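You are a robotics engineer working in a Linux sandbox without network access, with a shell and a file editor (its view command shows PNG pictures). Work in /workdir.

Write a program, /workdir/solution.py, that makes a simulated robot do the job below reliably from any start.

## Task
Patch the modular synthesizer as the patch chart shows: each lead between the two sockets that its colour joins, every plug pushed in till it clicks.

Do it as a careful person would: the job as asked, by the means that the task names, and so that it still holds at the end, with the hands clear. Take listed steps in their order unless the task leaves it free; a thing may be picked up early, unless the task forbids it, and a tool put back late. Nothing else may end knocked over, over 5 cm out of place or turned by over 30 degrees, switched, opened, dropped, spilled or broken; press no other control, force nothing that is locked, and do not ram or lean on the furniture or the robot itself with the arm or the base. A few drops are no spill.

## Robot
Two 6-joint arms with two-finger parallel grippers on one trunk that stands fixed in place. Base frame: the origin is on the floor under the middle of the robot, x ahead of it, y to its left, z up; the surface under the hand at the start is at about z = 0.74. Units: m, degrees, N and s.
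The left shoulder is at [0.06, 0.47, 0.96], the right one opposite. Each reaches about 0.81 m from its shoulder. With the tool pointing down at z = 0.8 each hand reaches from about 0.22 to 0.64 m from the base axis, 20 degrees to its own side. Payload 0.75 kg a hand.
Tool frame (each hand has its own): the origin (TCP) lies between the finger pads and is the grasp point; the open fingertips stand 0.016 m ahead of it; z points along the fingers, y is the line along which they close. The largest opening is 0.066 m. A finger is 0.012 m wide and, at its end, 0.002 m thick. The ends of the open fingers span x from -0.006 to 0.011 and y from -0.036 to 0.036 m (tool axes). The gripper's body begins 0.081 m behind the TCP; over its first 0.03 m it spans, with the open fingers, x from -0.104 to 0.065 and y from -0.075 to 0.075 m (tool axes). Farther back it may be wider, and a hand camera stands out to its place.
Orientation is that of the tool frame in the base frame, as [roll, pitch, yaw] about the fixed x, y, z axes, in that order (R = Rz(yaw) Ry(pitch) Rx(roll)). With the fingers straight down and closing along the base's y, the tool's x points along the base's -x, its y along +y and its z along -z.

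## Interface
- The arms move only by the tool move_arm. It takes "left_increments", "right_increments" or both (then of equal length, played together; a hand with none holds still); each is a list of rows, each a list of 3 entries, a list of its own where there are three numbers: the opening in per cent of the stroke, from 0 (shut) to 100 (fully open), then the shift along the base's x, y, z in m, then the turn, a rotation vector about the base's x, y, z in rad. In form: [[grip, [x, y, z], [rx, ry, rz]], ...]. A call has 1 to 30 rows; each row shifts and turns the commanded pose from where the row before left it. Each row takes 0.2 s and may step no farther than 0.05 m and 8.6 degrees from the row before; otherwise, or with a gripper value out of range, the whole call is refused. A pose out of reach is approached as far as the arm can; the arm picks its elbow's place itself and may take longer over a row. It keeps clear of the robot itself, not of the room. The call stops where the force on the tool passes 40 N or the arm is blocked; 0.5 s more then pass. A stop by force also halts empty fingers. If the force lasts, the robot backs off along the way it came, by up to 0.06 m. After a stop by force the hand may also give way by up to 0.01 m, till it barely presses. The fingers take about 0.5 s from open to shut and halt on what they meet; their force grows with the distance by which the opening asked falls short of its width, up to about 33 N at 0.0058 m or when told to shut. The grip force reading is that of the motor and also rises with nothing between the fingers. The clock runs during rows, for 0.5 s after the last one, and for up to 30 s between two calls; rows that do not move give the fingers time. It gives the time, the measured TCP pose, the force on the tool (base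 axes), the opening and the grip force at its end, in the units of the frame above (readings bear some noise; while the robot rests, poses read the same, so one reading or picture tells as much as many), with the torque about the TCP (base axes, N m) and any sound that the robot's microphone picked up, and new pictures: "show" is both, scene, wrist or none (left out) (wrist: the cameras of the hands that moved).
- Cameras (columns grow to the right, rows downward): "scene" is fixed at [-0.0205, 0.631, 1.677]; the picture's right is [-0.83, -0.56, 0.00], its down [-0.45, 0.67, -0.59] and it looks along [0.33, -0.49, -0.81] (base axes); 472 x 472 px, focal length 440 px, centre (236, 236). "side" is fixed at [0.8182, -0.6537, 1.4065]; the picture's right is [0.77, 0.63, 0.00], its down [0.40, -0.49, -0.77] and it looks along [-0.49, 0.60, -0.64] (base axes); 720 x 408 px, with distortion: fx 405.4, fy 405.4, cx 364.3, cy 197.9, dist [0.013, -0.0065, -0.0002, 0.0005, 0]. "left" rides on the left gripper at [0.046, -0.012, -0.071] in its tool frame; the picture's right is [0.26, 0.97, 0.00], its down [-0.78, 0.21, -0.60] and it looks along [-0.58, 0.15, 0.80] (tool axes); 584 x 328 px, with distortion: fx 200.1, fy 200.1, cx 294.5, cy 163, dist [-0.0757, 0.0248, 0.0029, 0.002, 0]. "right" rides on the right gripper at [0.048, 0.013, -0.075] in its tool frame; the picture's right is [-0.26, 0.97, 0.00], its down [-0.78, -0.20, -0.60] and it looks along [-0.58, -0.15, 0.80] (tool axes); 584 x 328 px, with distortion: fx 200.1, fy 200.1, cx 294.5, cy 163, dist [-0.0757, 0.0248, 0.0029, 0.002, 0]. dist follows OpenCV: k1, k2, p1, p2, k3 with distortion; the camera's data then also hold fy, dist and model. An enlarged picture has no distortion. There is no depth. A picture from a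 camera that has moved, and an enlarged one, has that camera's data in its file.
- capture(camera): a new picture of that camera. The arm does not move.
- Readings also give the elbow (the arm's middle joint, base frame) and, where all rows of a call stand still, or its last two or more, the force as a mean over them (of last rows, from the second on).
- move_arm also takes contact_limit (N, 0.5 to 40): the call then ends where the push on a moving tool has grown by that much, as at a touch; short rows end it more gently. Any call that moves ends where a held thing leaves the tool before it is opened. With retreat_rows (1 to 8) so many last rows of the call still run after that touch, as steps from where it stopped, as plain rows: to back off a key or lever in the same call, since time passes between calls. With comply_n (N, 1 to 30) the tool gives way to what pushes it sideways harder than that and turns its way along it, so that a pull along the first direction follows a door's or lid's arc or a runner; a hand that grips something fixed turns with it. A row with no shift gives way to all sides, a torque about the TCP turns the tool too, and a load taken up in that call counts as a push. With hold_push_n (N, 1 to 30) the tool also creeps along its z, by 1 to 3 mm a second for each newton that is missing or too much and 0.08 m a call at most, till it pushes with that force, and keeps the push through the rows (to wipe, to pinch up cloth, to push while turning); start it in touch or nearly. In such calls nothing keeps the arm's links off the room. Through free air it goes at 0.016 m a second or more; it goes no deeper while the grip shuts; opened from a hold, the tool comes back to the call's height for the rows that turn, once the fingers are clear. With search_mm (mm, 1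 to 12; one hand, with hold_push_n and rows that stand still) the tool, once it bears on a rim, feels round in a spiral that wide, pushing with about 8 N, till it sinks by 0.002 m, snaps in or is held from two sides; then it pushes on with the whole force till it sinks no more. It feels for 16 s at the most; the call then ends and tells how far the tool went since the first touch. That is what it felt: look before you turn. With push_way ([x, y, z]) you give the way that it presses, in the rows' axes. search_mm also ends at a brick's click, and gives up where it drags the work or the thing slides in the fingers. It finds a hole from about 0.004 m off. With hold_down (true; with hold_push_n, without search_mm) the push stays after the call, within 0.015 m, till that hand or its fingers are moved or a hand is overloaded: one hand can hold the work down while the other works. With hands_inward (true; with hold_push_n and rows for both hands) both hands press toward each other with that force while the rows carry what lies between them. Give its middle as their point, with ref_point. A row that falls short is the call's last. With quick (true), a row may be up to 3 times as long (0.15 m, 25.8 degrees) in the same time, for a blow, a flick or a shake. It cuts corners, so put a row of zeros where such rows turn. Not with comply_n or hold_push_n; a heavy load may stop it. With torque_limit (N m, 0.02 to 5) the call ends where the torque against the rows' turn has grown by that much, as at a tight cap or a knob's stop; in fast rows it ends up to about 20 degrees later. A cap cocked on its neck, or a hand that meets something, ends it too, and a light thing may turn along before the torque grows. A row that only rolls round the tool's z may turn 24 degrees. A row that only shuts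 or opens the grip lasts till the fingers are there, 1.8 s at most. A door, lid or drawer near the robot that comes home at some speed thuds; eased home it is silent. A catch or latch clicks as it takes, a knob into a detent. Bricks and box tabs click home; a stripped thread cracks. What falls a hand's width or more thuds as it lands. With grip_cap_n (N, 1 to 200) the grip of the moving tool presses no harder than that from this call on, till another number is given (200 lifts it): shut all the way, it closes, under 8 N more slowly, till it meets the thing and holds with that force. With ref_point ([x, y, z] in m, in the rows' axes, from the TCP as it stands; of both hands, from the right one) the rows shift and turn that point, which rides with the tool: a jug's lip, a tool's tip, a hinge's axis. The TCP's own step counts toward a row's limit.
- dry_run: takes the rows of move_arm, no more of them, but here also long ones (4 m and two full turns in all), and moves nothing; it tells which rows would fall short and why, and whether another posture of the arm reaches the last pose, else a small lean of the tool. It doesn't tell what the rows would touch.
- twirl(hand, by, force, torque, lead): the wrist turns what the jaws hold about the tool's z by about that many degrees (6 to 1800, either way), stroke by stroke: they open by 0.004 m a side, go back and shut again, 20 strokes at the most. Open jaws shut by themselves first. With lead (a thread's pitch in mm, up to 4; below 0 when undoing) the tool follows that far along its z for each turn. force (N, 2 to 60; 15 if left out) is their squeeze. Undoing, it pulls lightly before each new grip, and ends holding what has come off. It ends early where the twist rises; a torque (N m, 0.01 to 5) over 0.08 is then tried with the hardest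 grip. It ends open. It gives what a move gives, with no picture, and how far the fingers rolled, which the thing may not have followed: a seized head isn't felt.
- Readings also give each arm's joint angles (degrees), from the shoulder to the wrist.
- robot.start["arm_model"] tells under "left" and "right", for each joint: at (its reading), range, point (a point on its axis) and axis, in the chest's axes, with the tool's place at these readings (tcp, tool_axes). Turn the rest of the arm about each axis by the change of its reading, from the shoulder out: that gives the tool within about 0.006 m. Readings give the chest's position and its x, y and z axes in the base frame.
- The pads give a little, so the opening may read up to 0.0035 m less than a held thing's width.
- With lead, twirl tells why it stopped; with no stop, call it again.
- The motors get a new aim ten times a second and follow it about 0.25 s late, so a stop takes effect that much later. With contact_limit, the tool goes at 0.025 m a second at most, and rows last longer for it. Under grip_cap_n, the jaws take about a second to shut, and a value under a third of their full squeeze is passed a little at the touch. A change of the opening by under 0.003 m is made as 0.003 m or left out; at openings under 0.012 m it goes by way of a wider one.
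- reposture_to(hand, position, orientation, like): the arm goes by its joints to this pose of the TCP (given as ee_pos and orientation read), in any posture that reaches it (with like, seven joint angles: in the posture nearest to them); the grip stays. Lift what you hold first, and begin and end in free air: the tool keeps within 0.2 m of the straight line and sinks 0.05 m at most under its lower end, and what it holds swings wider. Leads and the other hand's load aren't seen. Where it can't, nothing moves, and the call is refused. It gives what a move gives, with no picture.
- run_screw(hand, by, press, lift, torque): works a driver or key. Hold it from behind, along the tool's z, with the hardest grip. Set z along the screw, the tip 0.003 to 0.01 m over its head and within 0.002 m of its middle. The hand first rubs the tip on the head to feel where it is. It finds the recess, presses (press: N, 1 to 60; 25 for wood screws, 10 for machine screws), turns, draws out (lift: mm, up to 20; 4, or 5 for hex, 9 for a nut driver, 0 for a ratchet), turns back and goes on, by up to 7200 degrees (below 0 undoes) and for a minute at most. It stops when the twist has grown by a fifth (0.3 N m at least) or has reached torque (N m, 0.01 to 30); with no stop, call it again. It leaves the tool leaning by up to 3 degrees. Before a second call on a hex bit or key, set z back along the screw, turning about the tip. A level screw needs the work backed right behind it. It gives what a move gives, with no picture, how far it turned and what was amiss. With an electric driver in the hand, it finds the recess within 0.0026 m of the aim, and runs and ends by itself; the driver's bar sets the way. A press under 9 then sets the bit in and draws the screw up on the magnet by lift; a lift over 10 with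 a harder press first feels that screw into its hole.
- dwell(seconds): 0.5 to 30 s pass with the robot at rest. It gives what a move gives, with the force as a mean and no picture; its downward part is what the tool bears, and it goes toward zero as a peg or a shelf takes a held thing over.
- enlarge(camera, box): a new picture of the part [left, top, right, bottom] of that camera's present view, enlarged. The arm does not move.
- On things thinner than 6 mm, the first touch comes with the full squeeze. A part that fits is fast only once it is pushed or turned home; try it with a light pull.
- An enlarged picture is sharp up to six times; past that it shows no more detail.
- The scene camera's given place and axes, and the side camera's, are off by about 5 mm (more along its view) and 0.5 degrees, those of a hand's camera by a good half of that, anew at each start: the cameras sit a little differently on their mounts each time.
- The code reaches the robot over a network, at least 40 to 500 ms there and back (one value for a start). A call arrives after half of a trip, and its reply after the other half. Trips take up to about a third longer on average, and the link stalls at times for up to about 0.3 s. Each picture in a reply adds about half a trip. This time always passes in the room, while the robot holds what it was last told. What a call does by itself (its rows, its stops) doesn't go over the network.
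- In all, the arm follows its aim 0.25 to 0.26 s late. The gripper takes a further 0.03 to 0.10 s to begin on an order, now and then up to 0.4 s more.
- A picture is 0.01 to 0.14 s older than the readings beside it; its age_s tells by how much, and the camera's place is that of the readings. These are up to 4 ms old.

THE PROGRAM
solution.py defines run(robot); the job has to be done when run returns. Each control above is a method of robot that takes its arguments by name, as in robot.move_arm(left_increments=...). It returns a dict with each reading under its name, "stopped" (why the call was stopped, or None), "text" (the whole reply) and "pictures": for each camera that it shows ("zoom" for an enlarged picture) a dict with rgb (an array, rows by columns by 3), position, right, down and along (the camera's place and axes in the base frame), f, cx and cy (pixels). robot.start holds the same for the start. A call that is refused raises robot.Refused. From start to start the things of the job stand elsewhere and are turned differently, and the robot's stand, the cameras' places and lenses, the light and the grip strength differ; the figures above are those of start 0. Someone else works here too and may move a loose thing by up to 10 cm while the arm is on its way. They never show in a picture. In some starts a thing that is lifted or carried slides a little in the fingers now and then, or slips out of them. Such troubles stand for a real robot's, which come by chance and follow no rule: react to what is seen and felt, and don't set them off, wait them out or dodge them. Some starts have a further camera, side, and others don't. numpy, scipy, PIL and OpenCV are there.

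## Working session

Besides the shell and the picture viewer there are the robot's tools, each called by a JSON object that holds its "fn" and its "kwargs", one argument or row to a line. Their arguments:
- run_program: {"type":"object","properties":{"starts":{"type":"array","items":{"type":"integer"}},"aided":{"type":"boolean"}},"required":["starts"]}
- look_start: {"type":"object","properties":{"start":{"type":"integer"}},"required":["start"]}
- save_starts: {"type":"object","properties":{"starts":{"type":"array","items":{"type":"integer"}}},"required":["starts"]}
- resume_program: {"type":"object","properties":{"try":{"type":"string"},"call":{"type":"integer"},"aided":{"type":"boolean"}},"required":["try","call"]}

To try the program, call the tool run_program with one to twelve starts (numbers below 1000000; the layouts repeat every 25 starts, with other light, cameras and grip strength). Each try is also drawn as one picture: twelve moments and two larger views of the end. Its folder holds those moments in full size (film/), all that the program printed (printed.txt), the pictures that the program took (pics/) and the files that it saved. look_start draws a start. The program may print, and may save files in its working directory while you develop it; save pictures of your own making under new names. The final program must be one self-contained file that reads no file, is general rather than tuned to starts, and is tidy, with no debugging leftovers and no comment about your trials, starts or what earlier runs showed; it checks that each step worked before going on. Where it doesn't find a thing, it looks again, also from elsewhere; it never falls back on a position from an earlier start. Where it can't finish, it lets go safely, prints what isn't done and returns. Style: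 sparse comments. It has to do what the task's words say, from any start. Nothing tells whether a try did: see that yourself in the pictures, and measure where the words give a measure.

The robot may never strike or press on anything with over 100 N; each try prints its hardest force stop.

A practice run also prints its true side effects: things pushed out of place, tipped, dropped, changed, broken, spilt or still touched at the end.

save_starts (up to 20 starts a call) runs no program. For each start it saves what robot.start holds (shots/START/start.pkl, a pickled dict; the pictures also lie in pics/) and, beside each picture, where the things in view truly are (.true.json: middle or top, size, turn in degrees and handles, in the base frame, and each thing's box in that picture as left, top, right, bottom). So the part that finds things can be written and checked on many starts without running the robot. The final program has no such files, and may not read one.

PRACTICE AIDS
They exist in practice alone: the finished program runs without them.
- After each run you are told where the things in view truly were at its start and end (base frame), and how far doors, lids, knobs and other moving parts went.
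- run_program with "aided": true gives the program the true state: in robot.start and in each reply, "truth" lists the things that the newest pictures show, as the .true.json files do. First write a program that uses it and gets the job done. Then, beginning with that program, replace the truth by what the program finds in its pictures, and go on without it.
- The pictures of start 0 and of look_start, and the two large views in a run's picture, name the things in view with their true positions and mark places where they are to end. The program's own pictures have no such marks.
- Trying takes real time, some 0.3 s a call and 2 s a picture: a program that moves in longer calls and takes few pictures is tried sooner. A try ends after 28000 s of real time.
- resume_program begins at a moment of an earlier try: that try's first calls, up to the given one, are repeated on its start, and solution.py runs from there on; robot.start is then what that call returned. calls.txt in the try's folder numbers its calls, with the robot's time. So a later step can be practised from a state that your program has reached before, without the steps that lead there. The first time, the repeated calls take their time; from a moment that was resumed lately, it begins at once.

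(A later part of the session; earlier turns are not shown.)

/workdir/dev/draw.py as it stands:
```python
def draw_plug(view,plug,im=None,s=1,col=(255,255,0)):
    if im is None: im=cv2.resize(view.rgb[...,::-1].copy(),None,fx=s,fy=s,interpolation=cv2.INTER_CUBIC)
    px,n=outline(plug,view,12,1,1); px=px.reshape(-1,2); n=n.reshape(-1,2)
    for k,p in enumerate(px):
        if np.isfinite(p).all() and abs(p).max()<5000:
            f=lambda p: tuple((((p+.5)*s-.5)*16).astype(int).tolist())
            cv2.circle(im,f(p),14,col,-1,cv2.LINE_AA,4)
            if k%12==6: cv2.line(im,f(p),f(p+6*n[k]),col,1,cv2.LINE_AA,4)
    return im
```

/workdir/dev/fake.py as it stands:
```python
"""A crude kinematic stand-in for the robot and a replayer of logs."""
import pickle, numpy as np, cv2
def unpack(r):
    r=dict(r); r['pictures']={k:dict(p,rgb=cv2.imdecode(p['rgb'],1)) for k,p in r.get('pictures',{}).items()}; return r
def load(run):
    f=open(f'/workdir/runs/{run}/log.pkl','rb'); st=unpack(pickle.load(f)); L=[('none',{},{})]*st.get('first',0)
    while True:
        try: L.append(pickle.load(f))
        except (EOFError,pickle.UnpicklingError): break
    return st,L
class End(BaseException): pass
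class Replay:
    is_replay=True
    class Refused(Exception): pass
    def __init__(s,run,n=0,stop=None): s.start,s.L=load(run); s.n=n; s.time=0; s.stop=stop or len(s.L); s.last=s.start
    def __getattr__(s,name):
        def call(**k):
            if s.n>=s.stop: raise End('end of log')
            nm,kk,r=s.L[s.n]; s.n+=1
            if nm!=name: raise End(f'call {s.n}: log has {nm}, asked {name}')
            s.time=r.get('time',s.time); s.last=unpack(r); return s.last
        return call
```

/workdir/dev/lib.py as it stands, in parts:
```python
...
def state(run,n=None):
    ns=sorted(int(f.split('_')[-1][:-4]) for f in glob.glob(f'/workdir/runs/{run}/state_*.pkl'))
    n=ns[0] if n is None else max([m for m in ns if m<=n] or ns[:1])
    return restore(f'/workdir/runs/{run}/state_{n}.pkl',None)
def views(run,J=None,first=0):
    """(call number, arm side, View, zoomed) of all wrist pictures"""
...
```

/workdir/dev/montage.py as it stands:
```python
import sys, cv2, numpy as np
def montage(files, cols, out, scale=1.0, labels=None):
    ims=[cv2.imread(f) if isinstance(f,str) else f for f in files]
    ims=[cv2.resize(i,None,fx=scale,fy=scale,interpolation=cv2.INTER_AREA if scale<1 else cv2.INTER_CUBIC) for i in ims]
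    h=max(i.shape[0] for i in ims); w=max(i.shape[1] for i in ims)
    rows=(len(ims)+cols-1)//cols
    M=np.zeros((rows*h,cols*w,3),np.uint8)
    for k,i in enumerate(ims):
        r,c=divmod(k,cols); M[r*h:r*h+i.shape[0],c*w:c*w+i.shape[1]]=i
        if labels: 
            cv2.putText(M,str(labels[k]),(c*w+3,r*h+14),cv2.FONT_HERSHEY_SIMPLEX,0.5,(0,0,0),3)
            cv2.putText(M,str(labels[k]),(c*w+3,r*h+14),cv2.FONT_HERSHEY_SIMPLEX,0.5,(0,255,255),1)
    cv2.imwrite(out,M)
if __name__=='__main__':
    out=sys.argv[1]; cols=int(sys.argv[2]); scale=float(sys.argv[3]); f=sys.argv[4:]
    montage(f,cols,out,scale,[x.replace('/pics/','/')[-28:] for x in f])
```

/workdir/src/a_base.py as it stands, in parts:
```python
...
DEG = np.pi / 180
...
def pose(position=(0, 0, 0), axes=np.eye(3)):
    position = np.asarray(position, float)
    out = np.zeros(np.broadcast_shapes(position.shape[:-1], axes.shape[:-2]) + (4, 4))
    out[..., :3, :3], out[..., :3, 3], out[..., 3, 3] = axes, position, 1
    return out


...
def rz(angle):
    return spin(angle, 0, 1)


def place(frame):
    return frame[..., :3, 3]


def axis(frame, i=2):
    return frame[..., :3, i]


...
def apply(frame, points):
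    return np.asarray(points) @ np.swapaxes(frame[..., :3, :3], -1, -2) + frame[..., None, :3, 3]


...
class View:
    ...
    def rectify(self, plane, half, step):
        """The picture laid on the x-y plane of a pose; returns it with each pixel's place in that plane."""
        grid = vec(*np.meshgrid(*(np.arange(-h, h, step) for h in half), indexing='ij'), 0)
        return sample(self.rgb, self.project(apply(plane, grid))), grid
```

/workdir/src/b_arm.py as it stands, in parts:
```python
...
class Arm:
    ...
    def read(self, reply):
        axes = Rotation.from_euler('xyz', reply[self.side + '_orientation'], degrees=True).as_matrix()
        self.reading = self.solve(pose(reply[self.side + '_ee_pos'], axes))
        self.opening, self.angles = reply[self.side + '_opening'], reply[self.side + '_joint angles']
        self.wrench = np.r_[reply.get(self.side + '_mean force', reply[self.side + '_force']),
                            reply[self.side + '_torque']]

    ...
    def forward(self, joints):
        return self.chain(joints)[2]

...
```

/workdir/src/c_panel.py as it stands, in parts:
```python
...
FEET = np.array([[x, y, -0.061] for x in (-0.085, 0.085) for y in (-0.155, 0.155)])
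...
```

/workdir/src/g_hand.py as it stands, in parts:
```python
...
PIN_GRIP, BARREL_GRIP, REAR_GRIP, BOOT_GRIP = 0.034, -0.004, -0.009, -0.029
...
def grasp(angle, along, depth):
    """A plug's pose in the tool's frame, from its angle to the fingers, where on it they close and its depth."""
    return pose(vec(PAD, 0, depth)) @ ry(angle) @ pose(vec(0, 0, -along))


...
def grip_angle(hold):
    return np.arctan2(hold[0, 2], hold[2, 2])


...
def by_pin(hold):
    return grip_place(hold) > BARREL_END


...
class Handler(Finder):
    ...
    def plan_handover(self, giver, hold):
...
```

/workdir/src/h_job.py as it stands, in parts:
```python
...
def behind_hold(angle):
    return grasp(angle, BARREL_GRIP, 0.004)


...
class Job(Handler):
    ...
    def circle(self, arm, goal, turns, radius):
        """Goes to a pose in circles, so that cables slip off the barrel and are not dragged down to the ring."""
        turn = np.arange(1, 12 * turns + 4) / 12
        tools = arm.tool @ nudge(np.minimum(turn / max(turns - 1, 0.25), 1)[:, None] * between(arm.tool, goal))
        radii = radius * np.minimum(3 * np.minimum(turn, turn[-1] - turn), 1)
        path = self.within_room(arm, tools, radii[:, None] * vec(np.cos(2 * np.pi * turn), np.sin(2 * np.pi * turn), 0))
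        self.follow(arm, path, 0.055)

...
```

```bash
cd /workdir/dev; export OMP_NUM_THREADS=1; cat > ho1.py <<'E'
from lib import *
import time
# replan every hand-over of run 032 from its checkpoint several times: spread of values
runs=sorted(os.path.basename(r) for r in glob.glob('/workdir/runs/032_start*'))
cases=[]
for name in runs:
    L=open(f'/workdir/runs/{name}/notes.txt').read().split('\n')
    last=None
    for l in L:
        if 'checkpoint' in l: last=int(l[1:].split()[0])
        if 'handover plan' in l: cases.append((name,last))
pickle.dump(cases,open('/workdir/view/hocases.pkl','wb'))
print(len(cases))
t=time.time()
for name,n in cases[int(sys.argv[1])::int(sys.argv[2])]:
    J=state(name,n); hs=[a for a in J.arms if a.hold is not None]
    if len(hs)!=1: continue
    g=hs[0]; hold=behind_hold(28*DEG) if by_pin(g.hold) else grasp(-80 * DEG, PIN_GRIP + 0.001, 0.008)
    vs=[J.plan_handover(g,hold) for _ in range(4)]
    print(name,n,g.side,by_pin(g.hold),round(grip_angle(g.hold)/DEG),np.round([v[0] for v in vs],2),np.round([axis(g.forward(v[1][0]))[2] for v in vs],2),flush=True)
print(time.time()-t)
E
(python3 ho1.py 0 4 > ../view/a.txt &  python3 ho1.py 2 4 > ../view/b.txt; wait); cat ../view/a.txt ../view/b.txt
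```

```text
133
032_start150 42 right True -86 [0.4 0.4 0.4 0.4] [-0.87 -0.87 -0.87 -0.87]
032_start150 220 left True -83 [0.61 0.61 0.62 0.62] [-0.9 -0.9 -0.9 -0.9]
032_start150 363 left True -85 [0.44 0.44 0.44 0.44] [-0.88 -0.87 -0.88 -0.88]
032_start150 620 right True -80 [0.77 0.75 0.76 0.74] [-0.9  -0.88 -0.89 -0.87]
032_start151 236 right True -87 [0.59 0.58 0.6  0.6 ] [-0.9  -0.9  -0.9  -0.89]
032_start151 413 left True -85 [0.46 0.46 0.47 0.46] [-0.87 -0.87 -0.86 -0.86]
032_start152 82 right True -86 [0.43 0.44 0.44 0.44] [-0.88 -0.88 -0.88 -0.87]
032_start152 249 left True -85 [0.45 0.45 0.44 0.47] [-0.88 -0.86 -0.88 -0.9 ]
032_start152 422 left True -82 [0.6  0.59 0.58 0.59] [-0.89 -0.89 -0.88 -0.89]
032_start153 223 right True -85 [0.61 0.63 0.61 0.61] [-0.89 -0.88 -0.89 -0.9 ]
032_start153 427 left True -83 [0.51 0.52 0.52 0.51] [-0.88 -0.87 -0.88 -0.88]
032_start154 85 right True -75 [1.24 1.18 1.27 1.23] [-0.92 -0.9  -0.9  -0.88]
032_start154 257 left True -90 [0.15 0.16 0.16 0.16] [-0.85 -0.85 -0.85 -0.84]
032_start154 515 left True -85 [0.4  0.39 0.39 0.4 ] [-0.86 -0.86 -0.86 -0.87]
032_start156 220 right True -92 [0.2  0.18 0.18 0.18] [-0.79 -0.78 -0.78 -0.79]
032_start156 363 left True -86 [0.6  0.62 0.6  0.6 ] [-0.9  -0.89 -0.9  -0.89]
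032_start157 42 right True -88 [0.41 0.4  0.42 0.41] [-0.88 -0.87 -0.88 -0.88]
032_start157 279 left True -66 [3.16 3.19 3.16 3.17] [-0.3 -0.3 -0.3 -0.3]
032_start157 400 left True -79 [0.92 0.93 0.93 0.87] [-0.89 -0.3  -0.3  -0.88]
032_start158 40 right True -83 [1.05 1.04 1.01 1.  ] [-0.92 -0.94 -0.92 -0.91]
032_start158 175 left True -78 [0.89 0.89 0.89 0.89] [-0.3 -0.3 -0.3 -0.3]
032_start158 366 left True -86 [0.47 0.47 0.47 0.5 ] [-0.86 -0.86 -0.86 -0.86]
032_start162 39 right True -85 [0.44 0.45 0.44 0.43] [-0.88 -0.88 -0.89 -0.88]
032_start162 212 left True -69 [2.22 1.97 2.05 2.11] [-0.29 -0.3  -0.28 -0.35]
032_start162 370 left True -90 [0.33 0.33 0.33 0.33] [-0.88 -0.88 -0.88 -0.88]
032_start165 84 right True -90 [0.2 0.2 0.2 0.2] [-0.87 -0.85 -0.87 -0.87]
032_start165 262 left False -90 [0.21 0.21 0.21 0.21] [-0.5  -0.52 -0.51 -0.53]
032_start165 407 left True -87 [0.37 0.38 0.37 0.37] [-0.87 -0.89 -0.87 -0.87]
032_start169 122 right True -84 [0.52 0.51 0.51 0.51] [-0.89 -0.89 -0.88 -0.87]
032_start169 264 right True -81 [0.71 0.75 0.7  0.75] [-0.9  -0.9  -0.89 -0.92]
032_start169 436 left True -86 [0.43 0.41 0.41 0.42] [-0.87 -0.88 -0.88 -0.89]
032_start173 119 right True -79 [0.98 0.99 1.04 0.99] [-0.92 -0.93 -0.95 -0.91]
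032_start173 300 left True -85 [0.45 0.45 0.45 0.47] [-0.87 -0.87 -0.87 -0.87]
032_start173 473 left True -83 [0.52 0.49 0.5  0.51] [-0.85 -0.87 -0.87 -0.88]
35.10656237602234
133
032_start150 137 right True -88 [0.27 0.27 0.27 0.27] [-0.86 -0.87 -0.86 -0.87]
032_start150 275 right True -78 [0.79 0.74 0.74 0.81] [-0.89 -0.91 -0.89 -0.93]
032_start150 472 left True -90 [0.25 0.22 0.23 0.23] [-0.88 -0.87 -0.87 -0.88]
032_start151 88 right True -89 [0.47 0.48 0.47 0.47] [-0.88 -0.88 -0.89 -0.89]
032_start151 326 left True -90 [0.21 0.21 0.21 0.21] [-0.85 -0.85 -0.85 -0.86]
032_start151 500 left True -88 [0.27 0.27 0.26 0.27] [-0.85 -0.84 -0.86 -0.84]
032_start152 163 right True -84 [0.68 0.7  0.69 0.7 ] [-0.88 -0.89 -0.89 -0.88]
032_start152 339 left True -83 [0.51 0.5  0.5  0.51] [-0.87 -0.87 -0.89 -0.88]
032_start153 83 right True -90 [0.35 0.35 0.35 0.35] [-0.88 -0.88 -0.87 -0.88]
032_start153 333 left True -86 [0.29 0.3  0.29 0.32] [-0.87 -0.87 -0.87 -0.88]
032_start153 568 left True -91 [0.16 0.15 0.15 0.15] [-0.85 -0.85 -0.86 -0.85]
032_start154 171 right True -83 [0.72 0.72 0.71 0.72] [-0.9  -0.9  -0.91 -0.91]
032_start154 342 left True -91 [0.15 0.15 0.15 0.16] [-0.85 -0.85 -0.85 -0.85]
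032_start156 139 right True -93 [0.18 0.18 0.18 0.21] [-0.77 -0.75 -0.76 -0.84]
032_start156 308 left False -85 [0.28 0.26 0.25 0.25] [-0.54 -0.54 -0.58 -0.56]
032_start156 465 left True -82 [0.78 0.78 0.78 0.78] [-0.91 -0.91 -0.92 -0.91]
032_start157 189 right True -90 [0.22 0.23 0.23 0.22] [-0.86 -0.86 -0.88 -0.87]
032_start157 343 left False -72 [0.12 0.11 0.12 0.15] [-0.77 -0.78 -0.77 -0.71]
032_start157 482 left True -85 [0.6  0.55 0.54 0.57] [-0.88 -0.88 -0.89 -0.87]
032_start158 93 left True -80 [0.76 0.76 0.76 0.76] [-0.3 -0.3 -0.3 -0.3]
032_start158 280 left True -85 [0.43 0.44 0.43 0.44] [-0.87 -0.87 -0.86 -0.87]
032_start158 450 left True -82 [0.57 0.58 0.59 0.6 ] [-0.86 -0.87 -0.88 -0.3 ]
032_start162 124 right True -86 [0.43 0.44 0.43 0.42] [-0.88 -0.86 -0.88 -0.88]
032_start162 282 right True -81 [0.66 0.74 0.66 0.66] [-0.9  -0.3  -0.89 -0.9 ]
032_start162 462 left True -92 [0.34 0.33 0.34 0.33] [-0.89 -0.89 -0.9  -0.89]
032_start165 178 right True -90 [0.2  0.21 0.21 0.21] [-0.87 -0.86 -0.87 -0.87]
032_start165 316 left True -83 [0.57 0.56 0.56 0.62] [-0.88 -0.89 -0.89 -0.91]
032_start169 38 right True -86 [0.42 0.42 0.44 0.42] [-0.89 -0.88 -0.86 -0.87]
032_start169 213 left True -86 [0.51 0.55 0.52 0.56] [-0.88 -0.88 -0.89 -0.88]
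032_start169 351 left True -89 [0.24 0.24 0.24 0.24] [-0.87 -0.87 -0.87 -0.88]
032_start173 87 right True -93 [0.41 0.41 0.41 0.41] [-0.91 -0.9  -0.9  -0.91]
032_start173 212 right True -82 [0.87 0.88 0.86 0.86] [-0.9  -0.9  -0.9  -0.91]
032_start173 386 left True -92 [0.19 0.19 0.19 0.19] [-0.83 -0.81 -0.83 -0.82]
33.58612251281738
```

```bash
cd /workdir/runs; for s in 200 201 202 203 204 207 208 209 210 211; do echo "== $s $(tail -1 033_start$s/calls.txt)"; cut -c1-170 033_start$s/printed.txt; grep -n "dwell" 033_start$s/calls.txt | cut -d: -f2 | tr '\n' ';'; echo; done; for r in 032_start*; do echo "== $r"; grep -h TROUBLE $r/notes.txt | cut -c1-150; done
```

```text
== 200 493 1119.6 s move_arm
All leads are patched.

== 201 803 1855.0 s move_arm
red lead: the right arm fell short: stopped in row 8 (right hand): the force on the tool passed its limit at 42 N (the readings are from after the stop); the commanded po
red lead: the right arm fell short: stopped in row 9 (right hand): the arm was blocked; the commanded pose is now the measured one
red lead: the plug did not click
red lead: the plug cannot be passed on as the right hand holds it
red lead: a straight move is out of reach
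red lead: the plug has slipped in the fingers
red lead: no steady view of the red plug
red lead: no steady view of the red plug
All leads are patched.
503 1195.4 s dwell;520 1235.5 s dwell;539 1278.5 s dwell;554 1313.5 s dwell;602 1438.0 s dwell;664 1575.2 s dwell;707 1659.4 s dwell;717 1690.9 s dwell;
== 202 458 1192.1 s move_arm
All leads are patched.

== 203 513 1238.1 s move_arm
All leads are patched.

== 204 511 1093.0 s move_arm
All leads are patched.

== 207 576 1229.5 s move_arm
yellow lead: the plug cannot be passed on as the left hand holds it
All leads are patched.
285 613.5 s dwell;
== 208 472 1101.5 s move_arm
All leads are patched.

== 209 653 1450.9 s move_arm
red lead: a straight move is out of reach
yellow lead: the right arm fell short: stopped in row 12 (right hand): the arm was blocked; the commanded pose is now the measured one
yellow lead: the plug did not click
orange lead: the plug did not click
All leads are patched.
193 450.0 s dwell;362 833.0 s dwell;374 853.5 s dwell;576 1312.5 s dwell;
== 210 473 1027.1 s move_arm
All leads are patched.

== 211 519 1230.4 s move_arm
yellow lead: a straight move is out of reach
yellow lead: the right hand has lost its grip on the plug
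All leads are patched.
265 656.4 s dwell;268 665.5 s dwell;
== 032_start150
[550 1174s] TROUBLE the left arm fell short: stopped in row 12 (left hand): the force on the tool passed its limit at 40 N (the readings are from afte
[578 1241s] TROUBLE the plug is stuck
[590 1265s] TROUBLE the plug did not click
[728 1532s] TROUBLE the plug is stuck
[741 1557s] TROUBLE the plug did not click
== 032_start151
[65 179s] TROUBLE the left arm fell short: out of reach
== 032_start152
== 032_start153
[296 602s] TROUBLE the plug was not seen in the left hand
== 032_start154
[381 844s] TROUBLE the left hand missed the plug
[392 862s] TROUBLE the left arm fell short: stopped in row 4 (left hand): the held thing left the tool; the commanded pose is now the measured one
[451 945s] TROUBLE the left arm fell short: stopped in row 15 (left hand): the held thing left the tool; the commanded pose is now the measured one
== 032_start156
[448 969s] TROUBLE the left hand missed the plug
== 032_start157
[279 592s] TROUBLE the plug cannot be passed on as the left hand holds it
[618 1281s] TROUBLE the left arm fell short: stopped in row 6 (left hand): the force on the tool passed its limit at 40 N (the readings are from after
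[640 1323s] TROUBLE the plug did not click
== 032_start158
[138 385s] TROUBLE the right hand missed the plug
[148 409s] TROUBLE the right hand missed the plug
== 032_start162
== 032_start165
== 032_start169
== 032_start173
[103 254s] TROUBLE the left arm fell short: out of reach
```

```bash
cd /workdir/runs; sed -n 450,560p 033_start201/calls.txt | awk '{printf "%s:%s:%s ", $1,$2,substr($4,1,4)}'; echo; ls 033_start201/pics | grep png | sort -n | awk -F_ '$1>470 && $1<680' | tr '\n' ' '
```

```text
450:1105.8:move 451:1108.9:move 452:1112.1:move 453:1115.3:move 454:1117.0:move 455:1118.7:move 456:1120.4:move 457:1123.5:move 458:1125.9:move 459:1130.1:move 460:1130.7:enla 461:1131.4:enla 462:1132.0:enla 463:1132.6:enla 464:1133.2:enla 465:1133.9:enla 466:1136.2:move 467:1137.0:enla 468:1137.5:enla 469:1138.2:enla 470:1138.8:enla 471:1139.5:enla 472:1140.1:enla 473:1144.1:move 474:1148.1:move 475:1148.7:enla 476:1149.4:enla 477:1150.0:enla 478:1150.6:enla 479:1151.3:enla 480:1151.9:enla 481:1154.3:move 482:1155.1:enla 483:1155.8:enla 484:1156.4:enla 485:1157.1:enla 486:1157.8:enla 487:1158.4:enla 488:1160.9:move 489:1163.7:move 490:1163.9:enla 491:1167.0:move 492:1168.3:move 493:1169.6:move 494:1172.8:move 495:1175.9:move 496:1179.1:move 497:1182.2:move 498:1185.3:move 499:1187.6:move 500:1189.4:move 501:1191.2:move 502:1194.1:move 503:1195.4:dwel 504:1196.4:repo 505:1197.8:move 506:1200.6:move 507:1200.8:enla 508:1203.9:move 509:1205.1:move 510:1206.4:move 511:1209.6:move 512:1212.7:move 513:1215.9:move 514:1219.0:move 515:1222.2:move 516:1225.3:move 517:1228.5:move 518:1231.7:move 519:1234.2:move 520:1235.5:dwel 521:1236.9:move 522:1238.6:move 523:1241.8:move 524:1242.8:repo 525:1244.0:move 526:1246.8:move 527:1247.0:enla 528:1250.0:move 529:1251.2:move 530:1252.5:move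 531:1255.8:move 532:1258.9:move 533:1262.0:move 534:1265.2:move 535:1268.3:move 536:1271.5:move 537:1274.7:move 538:1277.2:move 539:1278.5:dwel 540:1283.9:move 541:1287.0:move 542:1288.4:move 543:1290.5:move 544:1294.2:move 545:1298.2:move 546:1298.5:enla 547:1300.8:move 548:1302.3:move 549:1303.7:move 550:1305.6:move 551:1305.9:enla 552:1310.8:move 553:1311.1:enla 554:1313.5:dwel 555:1318.9:move 556:1321.9:move 557:1323.2:move 558:1325.2:move 559:1330.5:move 560:1333.8:move 
473_zoom.png 475_zoom.png 482_zoom.png 484_right.png 485_zoom.png 489_zoom.png 495_zoom.png 497_zoom.png 499_zoom.png 512_left.png 513_zoom.png 514_zoom.png 515_zoom.png 516_zoom.png 517_zoom.png 518_zoom.png 520_left.png 521_zoom.png 522_zoom.png 523_zoom.png 524_zoom.png 525_zoom.png 526_zoom.png 528_right.png 529_zoom.png 530_zoom.png 531_zoom.png 532_zoom.png 533_zoom.png 534_zoom.png 535_right.png 536_zoom.png 537_zoom.png 538_zoom.png 539_zoom.png 540_zoom.png 541_zoom.png 542_right.png 544_zoom.png 560_right.png 562_zoom.png 580_right.png 582_zoom.png 600_right.png 602_zoom.png 607_zoom.png 609_zoom.png 616_right.png 618_zoom.png 623_zoom.png 625_zoom.png 627_zoom.png 630_zoom.png 636_zoom.png 638_left.png 639_zoom.png 645_zoom.png 647_zoom.png 654_zoom.png 656_zoom.png 658_zoom.png 659_zoom.png 662_zoom.png 664_zoom.png 671_zoom.png 673_zoom.png 675_zoom.png 
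```

```bash
cd /workdir/dev; python3 - <<'E'
from montage import montage
ns='512_left 513_zoom 514_zoom 515_zoom 520_left 521_zoom 522_zoom 523_zoom 542_right 544_zoom 560_right 562_zoom 580_right 582_zoom 600_right'.split()
montage([f'/workdir/runs/033_start201/pics/{n}.png' for n in ns],3,'/workdir/view/m1.png',0.8,ns)
E
```

```text
(no output)
```

View /workdir/view/m1.png

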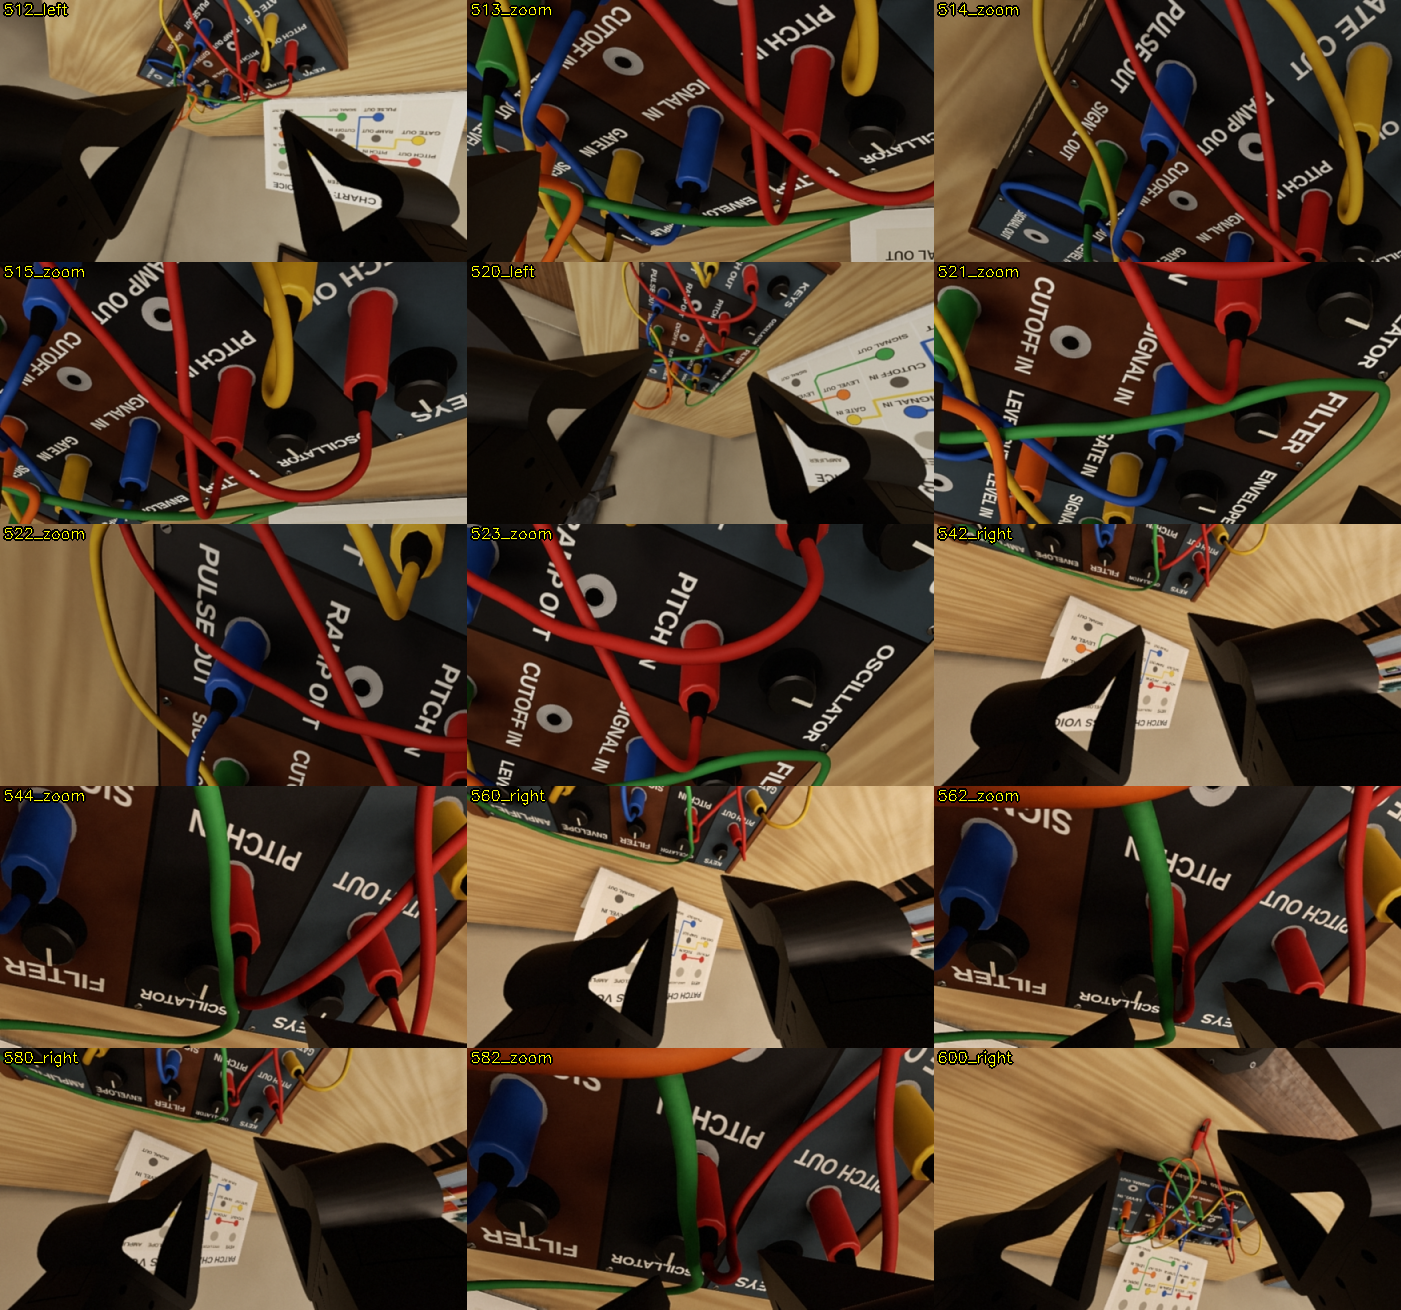

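```bash
cd /workdir/runs; sed -n 175,205p 033_start209/calls.txt | awk '{printf "%s:%s:%s ", $1,$2,substr($4,1,4)}'; echo; ls 033_start209/pics | grep png | sort -n | awk -F_ '$1>190 && $1<250' | tr '\n' ' '; echo; sed -n 245,280p 033_start211/calls.txt | awk '{printf "%s:%s:%s ", $1,$2,substr($4,1,4)}'; echo; ls 033_start211/pics | grep png | sort -n | awk -F_ '$1>265 && $1<330' | tr '\n' ' '
```

```text
175:409.9:move 176:410.0:enla 177:416.9:move 178:417.0:enla 179:418.6:move 180:420.0:move 181:421.2:move 182:422.4:move 183:423.9:move 184:424.0:enla 185:427.8:move 186:434.3:move 187:434.8:enla 188:441.9:move 189:446.3:move 190:446.4:enla 191:448.1:move 192:448.2:enla 193:450.0:dwel 194:451.4:move 195:454.1:move 196:460.8:move 197:460.9:enla 198:464.7:move 199:464.7:enla 200:466.2:move 201:467.8:move 202:468.8:move 203:469.9:move 204:471.1:move 205:472.7:move 
192_left.png 194_zoom.png 197_zoom.png 199_zoom.png 212_zoom.png 215_zoom.png 221_zoom.png 223_left.png 224_zoom.png 228_zoom.png 230_zoom.png 235_zoom.png 237_zoom.png 245_zoom.png 247_zoom.png 249_zoom.png 
245:611.5:move 246:611.8:enla 247:618.2:move 248:618.4:enla 249:620.2:move 250:621.9:move 251:623.0:move 252:624.3:move 253:625.6:move 254:627.3:move 255:627.5:enla 256:631.7:move 257:637.4:move 258:638.2:enla 259:646.1:move 260:650.5:move 261:650.7:enla 262:652.8:move 263:653.0:enla 264:655.2:move 265:656.4:dwel 266:659.6:move 267:664.3:move 268:665.5:dwel 269:673.3:move 270:676.2:move 271:679.1:move 272:680.2:move 273:681.9:move 274:686.9:move 275:694.3:move 276:694.5:enla 277:696.8:move 278:698.3:move 279:699.6:move 280:701.5:move 
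266_zoom.png 268_zoom.png 270_right.png 271_zoom.png 275_zoom.png 290_zoom.png 292_zoom.png 299_zoom.png 301_right.png 302_zoom.png 306_zoom.png 308_zoom.png 320_right.png 322_zoom.png 327_zoom.png 329_zoom.png 
```

```bash
cd /workdir/dev; python3 - <<'E'
from montage import montage
a='221_zoom 223_left 224_zoom 228_zoom 230_zoom 235_zoom'.split(); b='292_zoom 299_zoom 301_right 302_zoom 306_zoom 308_zoom'.split()
montage([f'/workdir/runs/033_start209/pics/{n}.png' for n in a]+[f'/workdir/runs/033_start211/pics/{n}.png' for n in b],3,'/workdir/view/m1.png',0.8,a+b)
E
cd ../runs; for f in 033_start209/pics/{221_zoom,223_left,224_zoom} 033_start211/pics/{299_zoom,301_right,302_zoom}; do python3 -c "
import json,numpy as np
j=json.load(open('$f.json'))
r,d,a=[np.array(j[k]) for k in('right','down','along')]
print('$f',np.round(j['position'],3),'toolz',(0.8*a-0.6*d).round(2), [k for k in j if 'time' in k])"; done
```

```text
033_start209/pics/221_zoom [ 0.387 -0.086  1.086] toolz [ 0.57 -0.34 -0.74] []
033_start209/pics/223_left [0.407 0.006 0.985] toolz [ 0.6  -0.26 -0.76] []
033_start209/pics/224_zoom [0.407 0.006 0.985] toolz [ 0.6  -0.25 -0.76] []
033_start211/pics/299_zoom [0.331 0.032 1.096] toolz [ 0.49  0.12 -0.87] []
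033_start211/pics/301_right [0.318 0.045 0.989] toolz [ 0.4   0.5  -0.77] []
033_start211/pics/302_zoom [0.318 0.045 0.989] toolz [ 0.4   0.5  -0.77] []
```

View /workdir/view/m1.png

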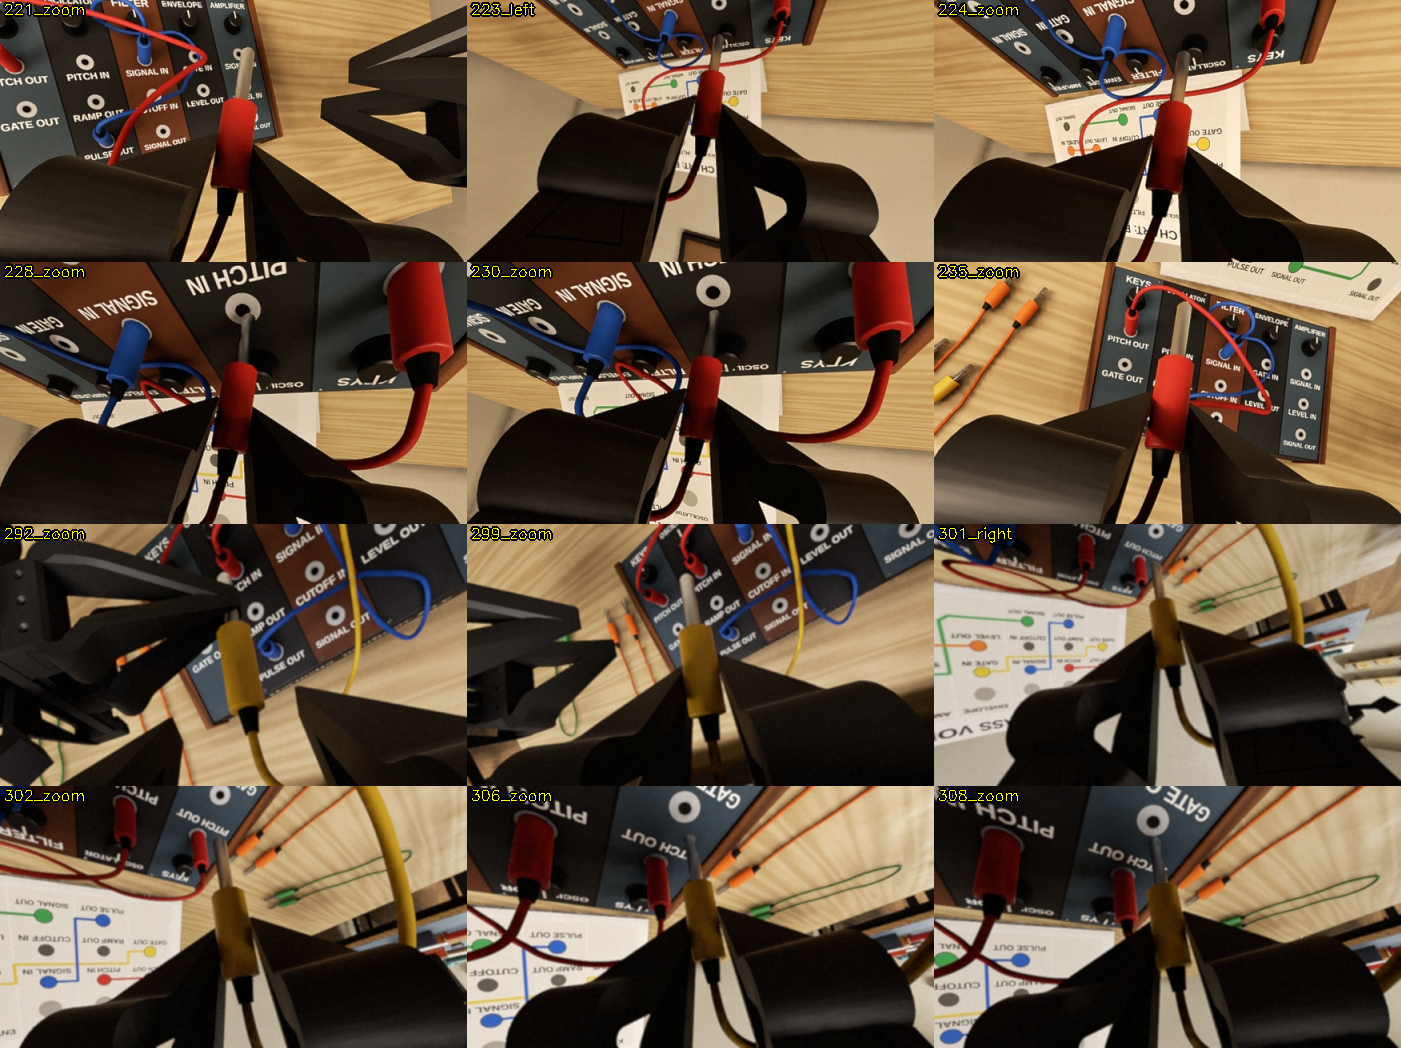

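```bash
cd /workdir/dev; cat x16.py; cat g.sh; W=230 ./g.sh 032_start156 25 125 "find|feet|pull plan|face|spot|gripped"; W=200 ./g.sh 032_start156 25 125 PULL | awk 'NR%3==0'; echo; W=230 ./g.sh 032_start157 90 190 "find|feet|pull plan|face|spot|gripped"; W=200 ./g.sh 032_start157 25 225 PULL | awk 'NR%3==0'
```

```text
def experiment(robot):
    start=int(os.getcwd().split('start')[-1]); lay=start%25; var=start//25
    J=Job(robot); J.calibrate(); J.patch=J.read_chart()
    J.colour={4:'orange',6:'blue',7:'red'}[lay]
    def spy(self):
        out={}
        for cam in ('scene','side'):
            if cam in _CAMS and len(out)<3:
                for t in robot.capture(camera=cam)['truth']:
                    p=np.round(np.array(t.get('centre',[0,0,0]))*1000).astype(int).tolist()
                    if 'amplifier' in t['name'] or t['name']=='modular synthesizer' or J.colour+' synthesizer plug' in t['name'] and p[2]<900: out[t['name'][:9]+str(len(out))*('plug' in t['name'])]=p
        return out
    Job.spy=spy
    note('BEGIN',J.spy(),place(J.panel)*1000)
    for k in range(2):
        try:
            J.tugged=False; J.fetch(J.arms,J.patch[J.colour],14); note('END',J.spy(),place(J.panel)*1000); snap(J,place(J.panel),0.5); break
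        except Failed as e:
            note('TROUBLE',e,J.spy()); snap(J,place(J.panel),0.4)
            if 'missed' not in str(e): break
            J.recover(False)
#!/bin/bash
# g.sh RUN from to pattern : only the notes that match
awk -v a=${2:-0} -v b=${3:-99999} '{n=substr($1,2)+0; if (n>=a && n<=b) print}' /workdir/runs/$1/notes.txt | grep -E "$4" | sed 's/  */ /g; s/\[ /[/g' | cut -c1-${W:-170}
[26 93s] spot blue [591.14 -160.82 747.12] [0.88 -0.48 -0.01] 0.81
[27 93s] spot zoomed [591.15 -160.42 747.28] [0.88 -0.47 0.01] 1.18
[27 93s] spot blue [611.84 -121.73 747.11] [0.89 -0.46 -0.02] 0.81
[28 93s] spot zoomed [611.38 -121.51 747.33] [0.88 -0.48 0.01] 1.06
[28 93s] find blue [0.54 -0.22 0.75] [array([591.15, -160.42, 747.28]), array([611.38, -121.51, 747.33])] 0
[28 93s] feet [7.04 39.26]
[33 104s] gripped right 6.90 [-23.2 -1.06 15.92]
[34 106s] pull plan [90.86 -12.14 7.82 -16.32] 1.77 [[24.34 47.87 98.84 111.58 80.03 -149.26]
[84 178s] face None 35.58 1.9176035
[85 180s] face 0.24 35.72 1.7922418
[86 183s] spot blue [469.44 -237.51 747.23] [0.84 0.54 -0.06] 1.00
[86 183s] find blue [0.48 -0.26 0.75] [array([469.44, -237.51, 747.23])] 0
[91 192s] gripped right 4.90 [35.47 0.51 7.14]
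[106 223s] gripped left 13.70 [5.95 0.09 8.63]
[110 231s] spot blue [405.11 15.24 747.17] [0.63 0.78 -0.01] 0.09
[110 231s] spot blue [441.29 -254.58 747.35] [0.26 -0.97 -0.03] 0.91
[110 231s] find blue [0.46 -0.32 0.75] [array([441.29, -254.58, 747.35])] 1
[115 241s] gripped right 4.90 [40.34 0.66 10.37]
[121 255s] face None 1.11 1.8149673
[38 117s] PULL [417.56 -109.22 949.16] [4.9 1.5 -5.3] 6.90 44 [0.1 -1. 0.3 0.2 0.3 0.6]
[41 120s] PULL [415.87 -105.78 969.33] [4.8 2.9 -8. ] 6.90 41 [-0.2 -1.4 -0.2 0.5 0.6 0.8]
[44 123s] PULL [416.92 -104.36 996.06] [4. 2.3 -7.8] 6.90 38 [-0.1 -1. -0.5 0.8 0.7 0.5]
[47 126s] PULL [418.51 -102.75 1015.61] [-0.8 0.5 -8.5] 6.90 35 [-0.1 -1.7 -0.8 0.9 0.4 0.6]
[50 130s] PULL [419.67 -99.71 1040.14] [1.5 -0.1 -9.8] 6.90 32 [-0.2 -1.6 -1.2 0.8 0.8 0.6]
[53 133s] PULL [420.34 -97.69 1063.45] [0.1 0.2 -10.7] 6.90 29 [-0.3 -1.6 -1.7 1. 0.6 1. ]
[56 136s] PULL [422.83 -93.13 1082.46] [0.4 0.7 -15.1] 6.90 26 [-0.5 -2.1 -1.7 1.5 1. 0.8]
[59 139s] PULL [425.6 -89.41 1103.23] [-0.6 2.1 -17.4] 6.90 23 [-0.5 -2.6 -1.7 2.2 0.8 -0. ]
[62 142s] PULL [426.73 -84.77 1115.03] [-2.4 -0.2 -21.6] 6.90 21 [-0.7 -3. -2.8 2.9 1.1 0.2]
[65 146s] PULL [432.71 -81.23 1136.08] [-0.6 2.4 -23.2] 6.90 21 [-0.9 -2.8 -3.2 2.8 1.7 0.4]
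[68 149s] PULL [438.12 -80.26 1172.14] [-2.5 1.6 -19.5] 6.90 21 [-0.8 -2.3 -2.5 2. 1.6 0.3]
[71 152s] PULL [442.02 -79.17 1189.79] [-0.1 0.3 -21.5] 6.90 19 [-0.5 -3.1 -2.7 2.4 0.9 0.2]
[74 155s] PULL [443.72 -77.72 1209.69] [-2.2 0.2 -24.9] 6.90 19 [-0.5 -3.1 -3.2 3. 1.2 0.3]
[77 158s] PULL [443.69 -77.49 1236.84] [-2.1 -0.2 -24.3] 6.90 19 [-0.5 -2.9 -2.9 3.2 1.1 -0.1]

[93 233s] gripped left 13.30 [7.62 -0.24 7.4 ]
[98 245s] face None 0.66 1.870232
[118 289s] spot red [672.4 -288.29 746.99] [0.88 -0.47 -0. ] 1.15
[118 289s] spot red [692.88 -248.89 747. ] [0.88 -0.47 0. ] 1.15
[118 289s] find red [0.68 -0.28 0.75] [array([672.4 , -288.29, 746.99]), array([692.88, -248.89, 747. ])] 0
[118 289s] feet [9.09 50.24]
[124 300s] gripped right 6.40 [-21.76 -0.52 19.74]
[125 301s] pull plan [64.61 -8.06 8.47 -15.25] 1.80 [[4.43 50.09 99.89 120.14 83.06 -154.07]
[175 372s] face None 7.43 1.7605935
[176 374s] face 0.24 6.92 1.8962582
[177 378s] spot red [457.19 -346.37 747.23] [-0.21 -0.98 -0.04] 0.97
[177 378s] spot red [500.85 -352.25 747.04] [0.99 -0.06 -0.13] 0.91
[177 378s] find red [0.46 -0.38 0.75] [array([457.19, -346.37, 747.23]), array([500.85, -352.25, 747.04])] 0
[182 390s] gripped right 5.00 [37.98 1.5 11.08]
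[129 311s] PULL [530.69 -261.47 934.45] [9.3 -0.2 -15.6] 6.40 44 [0.2 -2. -0.1 0.7 1.5 0.4]
[132 314s] PULL [532.59 -260.16 944.22] [4.2 1.3 -19. ] 6.40 42 [0.3 -2.8 -1.2 1.2 1.8 0.2]
[135 317s] PULL [541.39 -258.2 970.21] [0.4 1.2 -14.5] 6.40 41 [0.2 -2.1 -1.3 1.3 1.7 0.2]
[138 320s] PULL [543.77 -255.46 993.82] [5.3 -0.2 -19.4] 6.40 38 [0. -2.7 -1.2 1.3 1.2 0.6]
[141 324s] PULL [548.32 -254.45 1023.85] [0.6 -0.2 -14.1] 6.40 36 [0. -2. -1.3 1.3 1.2 0.4]
[144 327s] PULL [550.44 -253.86 1046.53] [2.2 0.1 -16.5] 6.40 33 [0.2 -2.3 -1.6 1.6 1.1 0.4]
[147 330s] PULL [553.24 -251.64 1063.19] [1.2 0.6 -22. ] 6.40 30 [0.1 -3.1 -2. 1.9 1.5 0.3]
[150 333s] PULL [558.96 -248.4 1078.27] [-1.3 0.6 -23.3] 6.40 30 [-0.1 -3. -2.8 2.4 1.9 0.2]
[153 336s] PULL [565.01 -245.47 1097.35] [-3.7 0.3 -22.9] 6.40 30 [-0.3 -3. -3. 3. 2. 0.4]
[156 339s] PULL [570.78 -244.41 1122.32] [-3.7 0.2 -23.1] 6.40 30 [-0.3 -2.9 -2.8 3.1 1.7 0.3]
[159 342s] PULL [574.67 -243.73 1145.05] [-4. -0.3 -23.1] 6.40 30 [-0.3 -2.8 -3.1 2.9 1.5 0.4]
[162 345s] PULL [577.62 -243.58 1178.45] [0.5 1.1 -18.9] 6.40 30 [-0.3 -2.7 -1.9 2.5 0.9 0.3]
[165 348s] PULL [580.29 -243.09 1186.85] [-0.5 -0.1 -25.8] 6.40 29 [-0.2 -3.5 -3.3 2.9 1.1 0.3]
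[168 351s] PULL [569.92 -246.92 1249.3 ] [-0.3 0.1 -2.5] 6.40 29 [-0.3 -1.3 -1.5 0.8 0.4 0.3]
```

```bash
cd /workdir/dev; export OMP_NUM_THREADS=1; python3 - <<'E'
from lib import *
ims=[]
for run,ns in (('032_start156',(25,)),('032_start157',(118,117,116))):
    J=state(run,ns[0]+1)
    print(run,place(J.panel),np.arctan2(J.panel[1,0],J.panel[0,0])/DEG, apply(J.panel,FEET).round(3))
    got=[(i,v) for i,s,v,z in views(run,J,ns[0]-3) if not z and i<=ns[0]+2 and i>=ns[0]-3][-1:]
    for i,v in got:
        im,grid=v.rectify(pose(np.r_[place(J.panel)[:2],J.table+0.002])@rz(np.arctan2(J.panel[1,0],J.panel[0,0]))@pose([0.05,-0.2,0]),(0.25,0.15),0.0007)
        im=im.copy()
        def px(p): return (int((p[1]+0.2+0.15)/0.0007),int((p[0]-0.05+0.25)/0.0007))
        for f in FEET: cv2.circle(im,px(f),14,(255,0,255),1)
        cv2.rectangle(im,px([-0.108,-0.177]),px([0.108,0.177]),(0,255,255),1)
        ims.append(im[::-1,::-1,::-1].copy())
montage(ims,2,'/workdir/view/m1.png',1.0)
E
```

```text
032_start156 [0.48 0.1  0.8 ] 5.3357552014741065 [[ 0.41 -0.06  0.74]
 [ 0.38  0.25  0.74]
 [ 0.58 -0.04  0.74]
 [ 0.55  0.27  0.74]]
032_start157 [ 0.5  -0.05  0.8 ] -15.536114829424035 [[ 0.38 -0.18  0.74]
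 [ 0.46  0.12  0.74]
 [ 0.54 -0.22  0.74]
 [ 0.62  0.08  0.74]]
```

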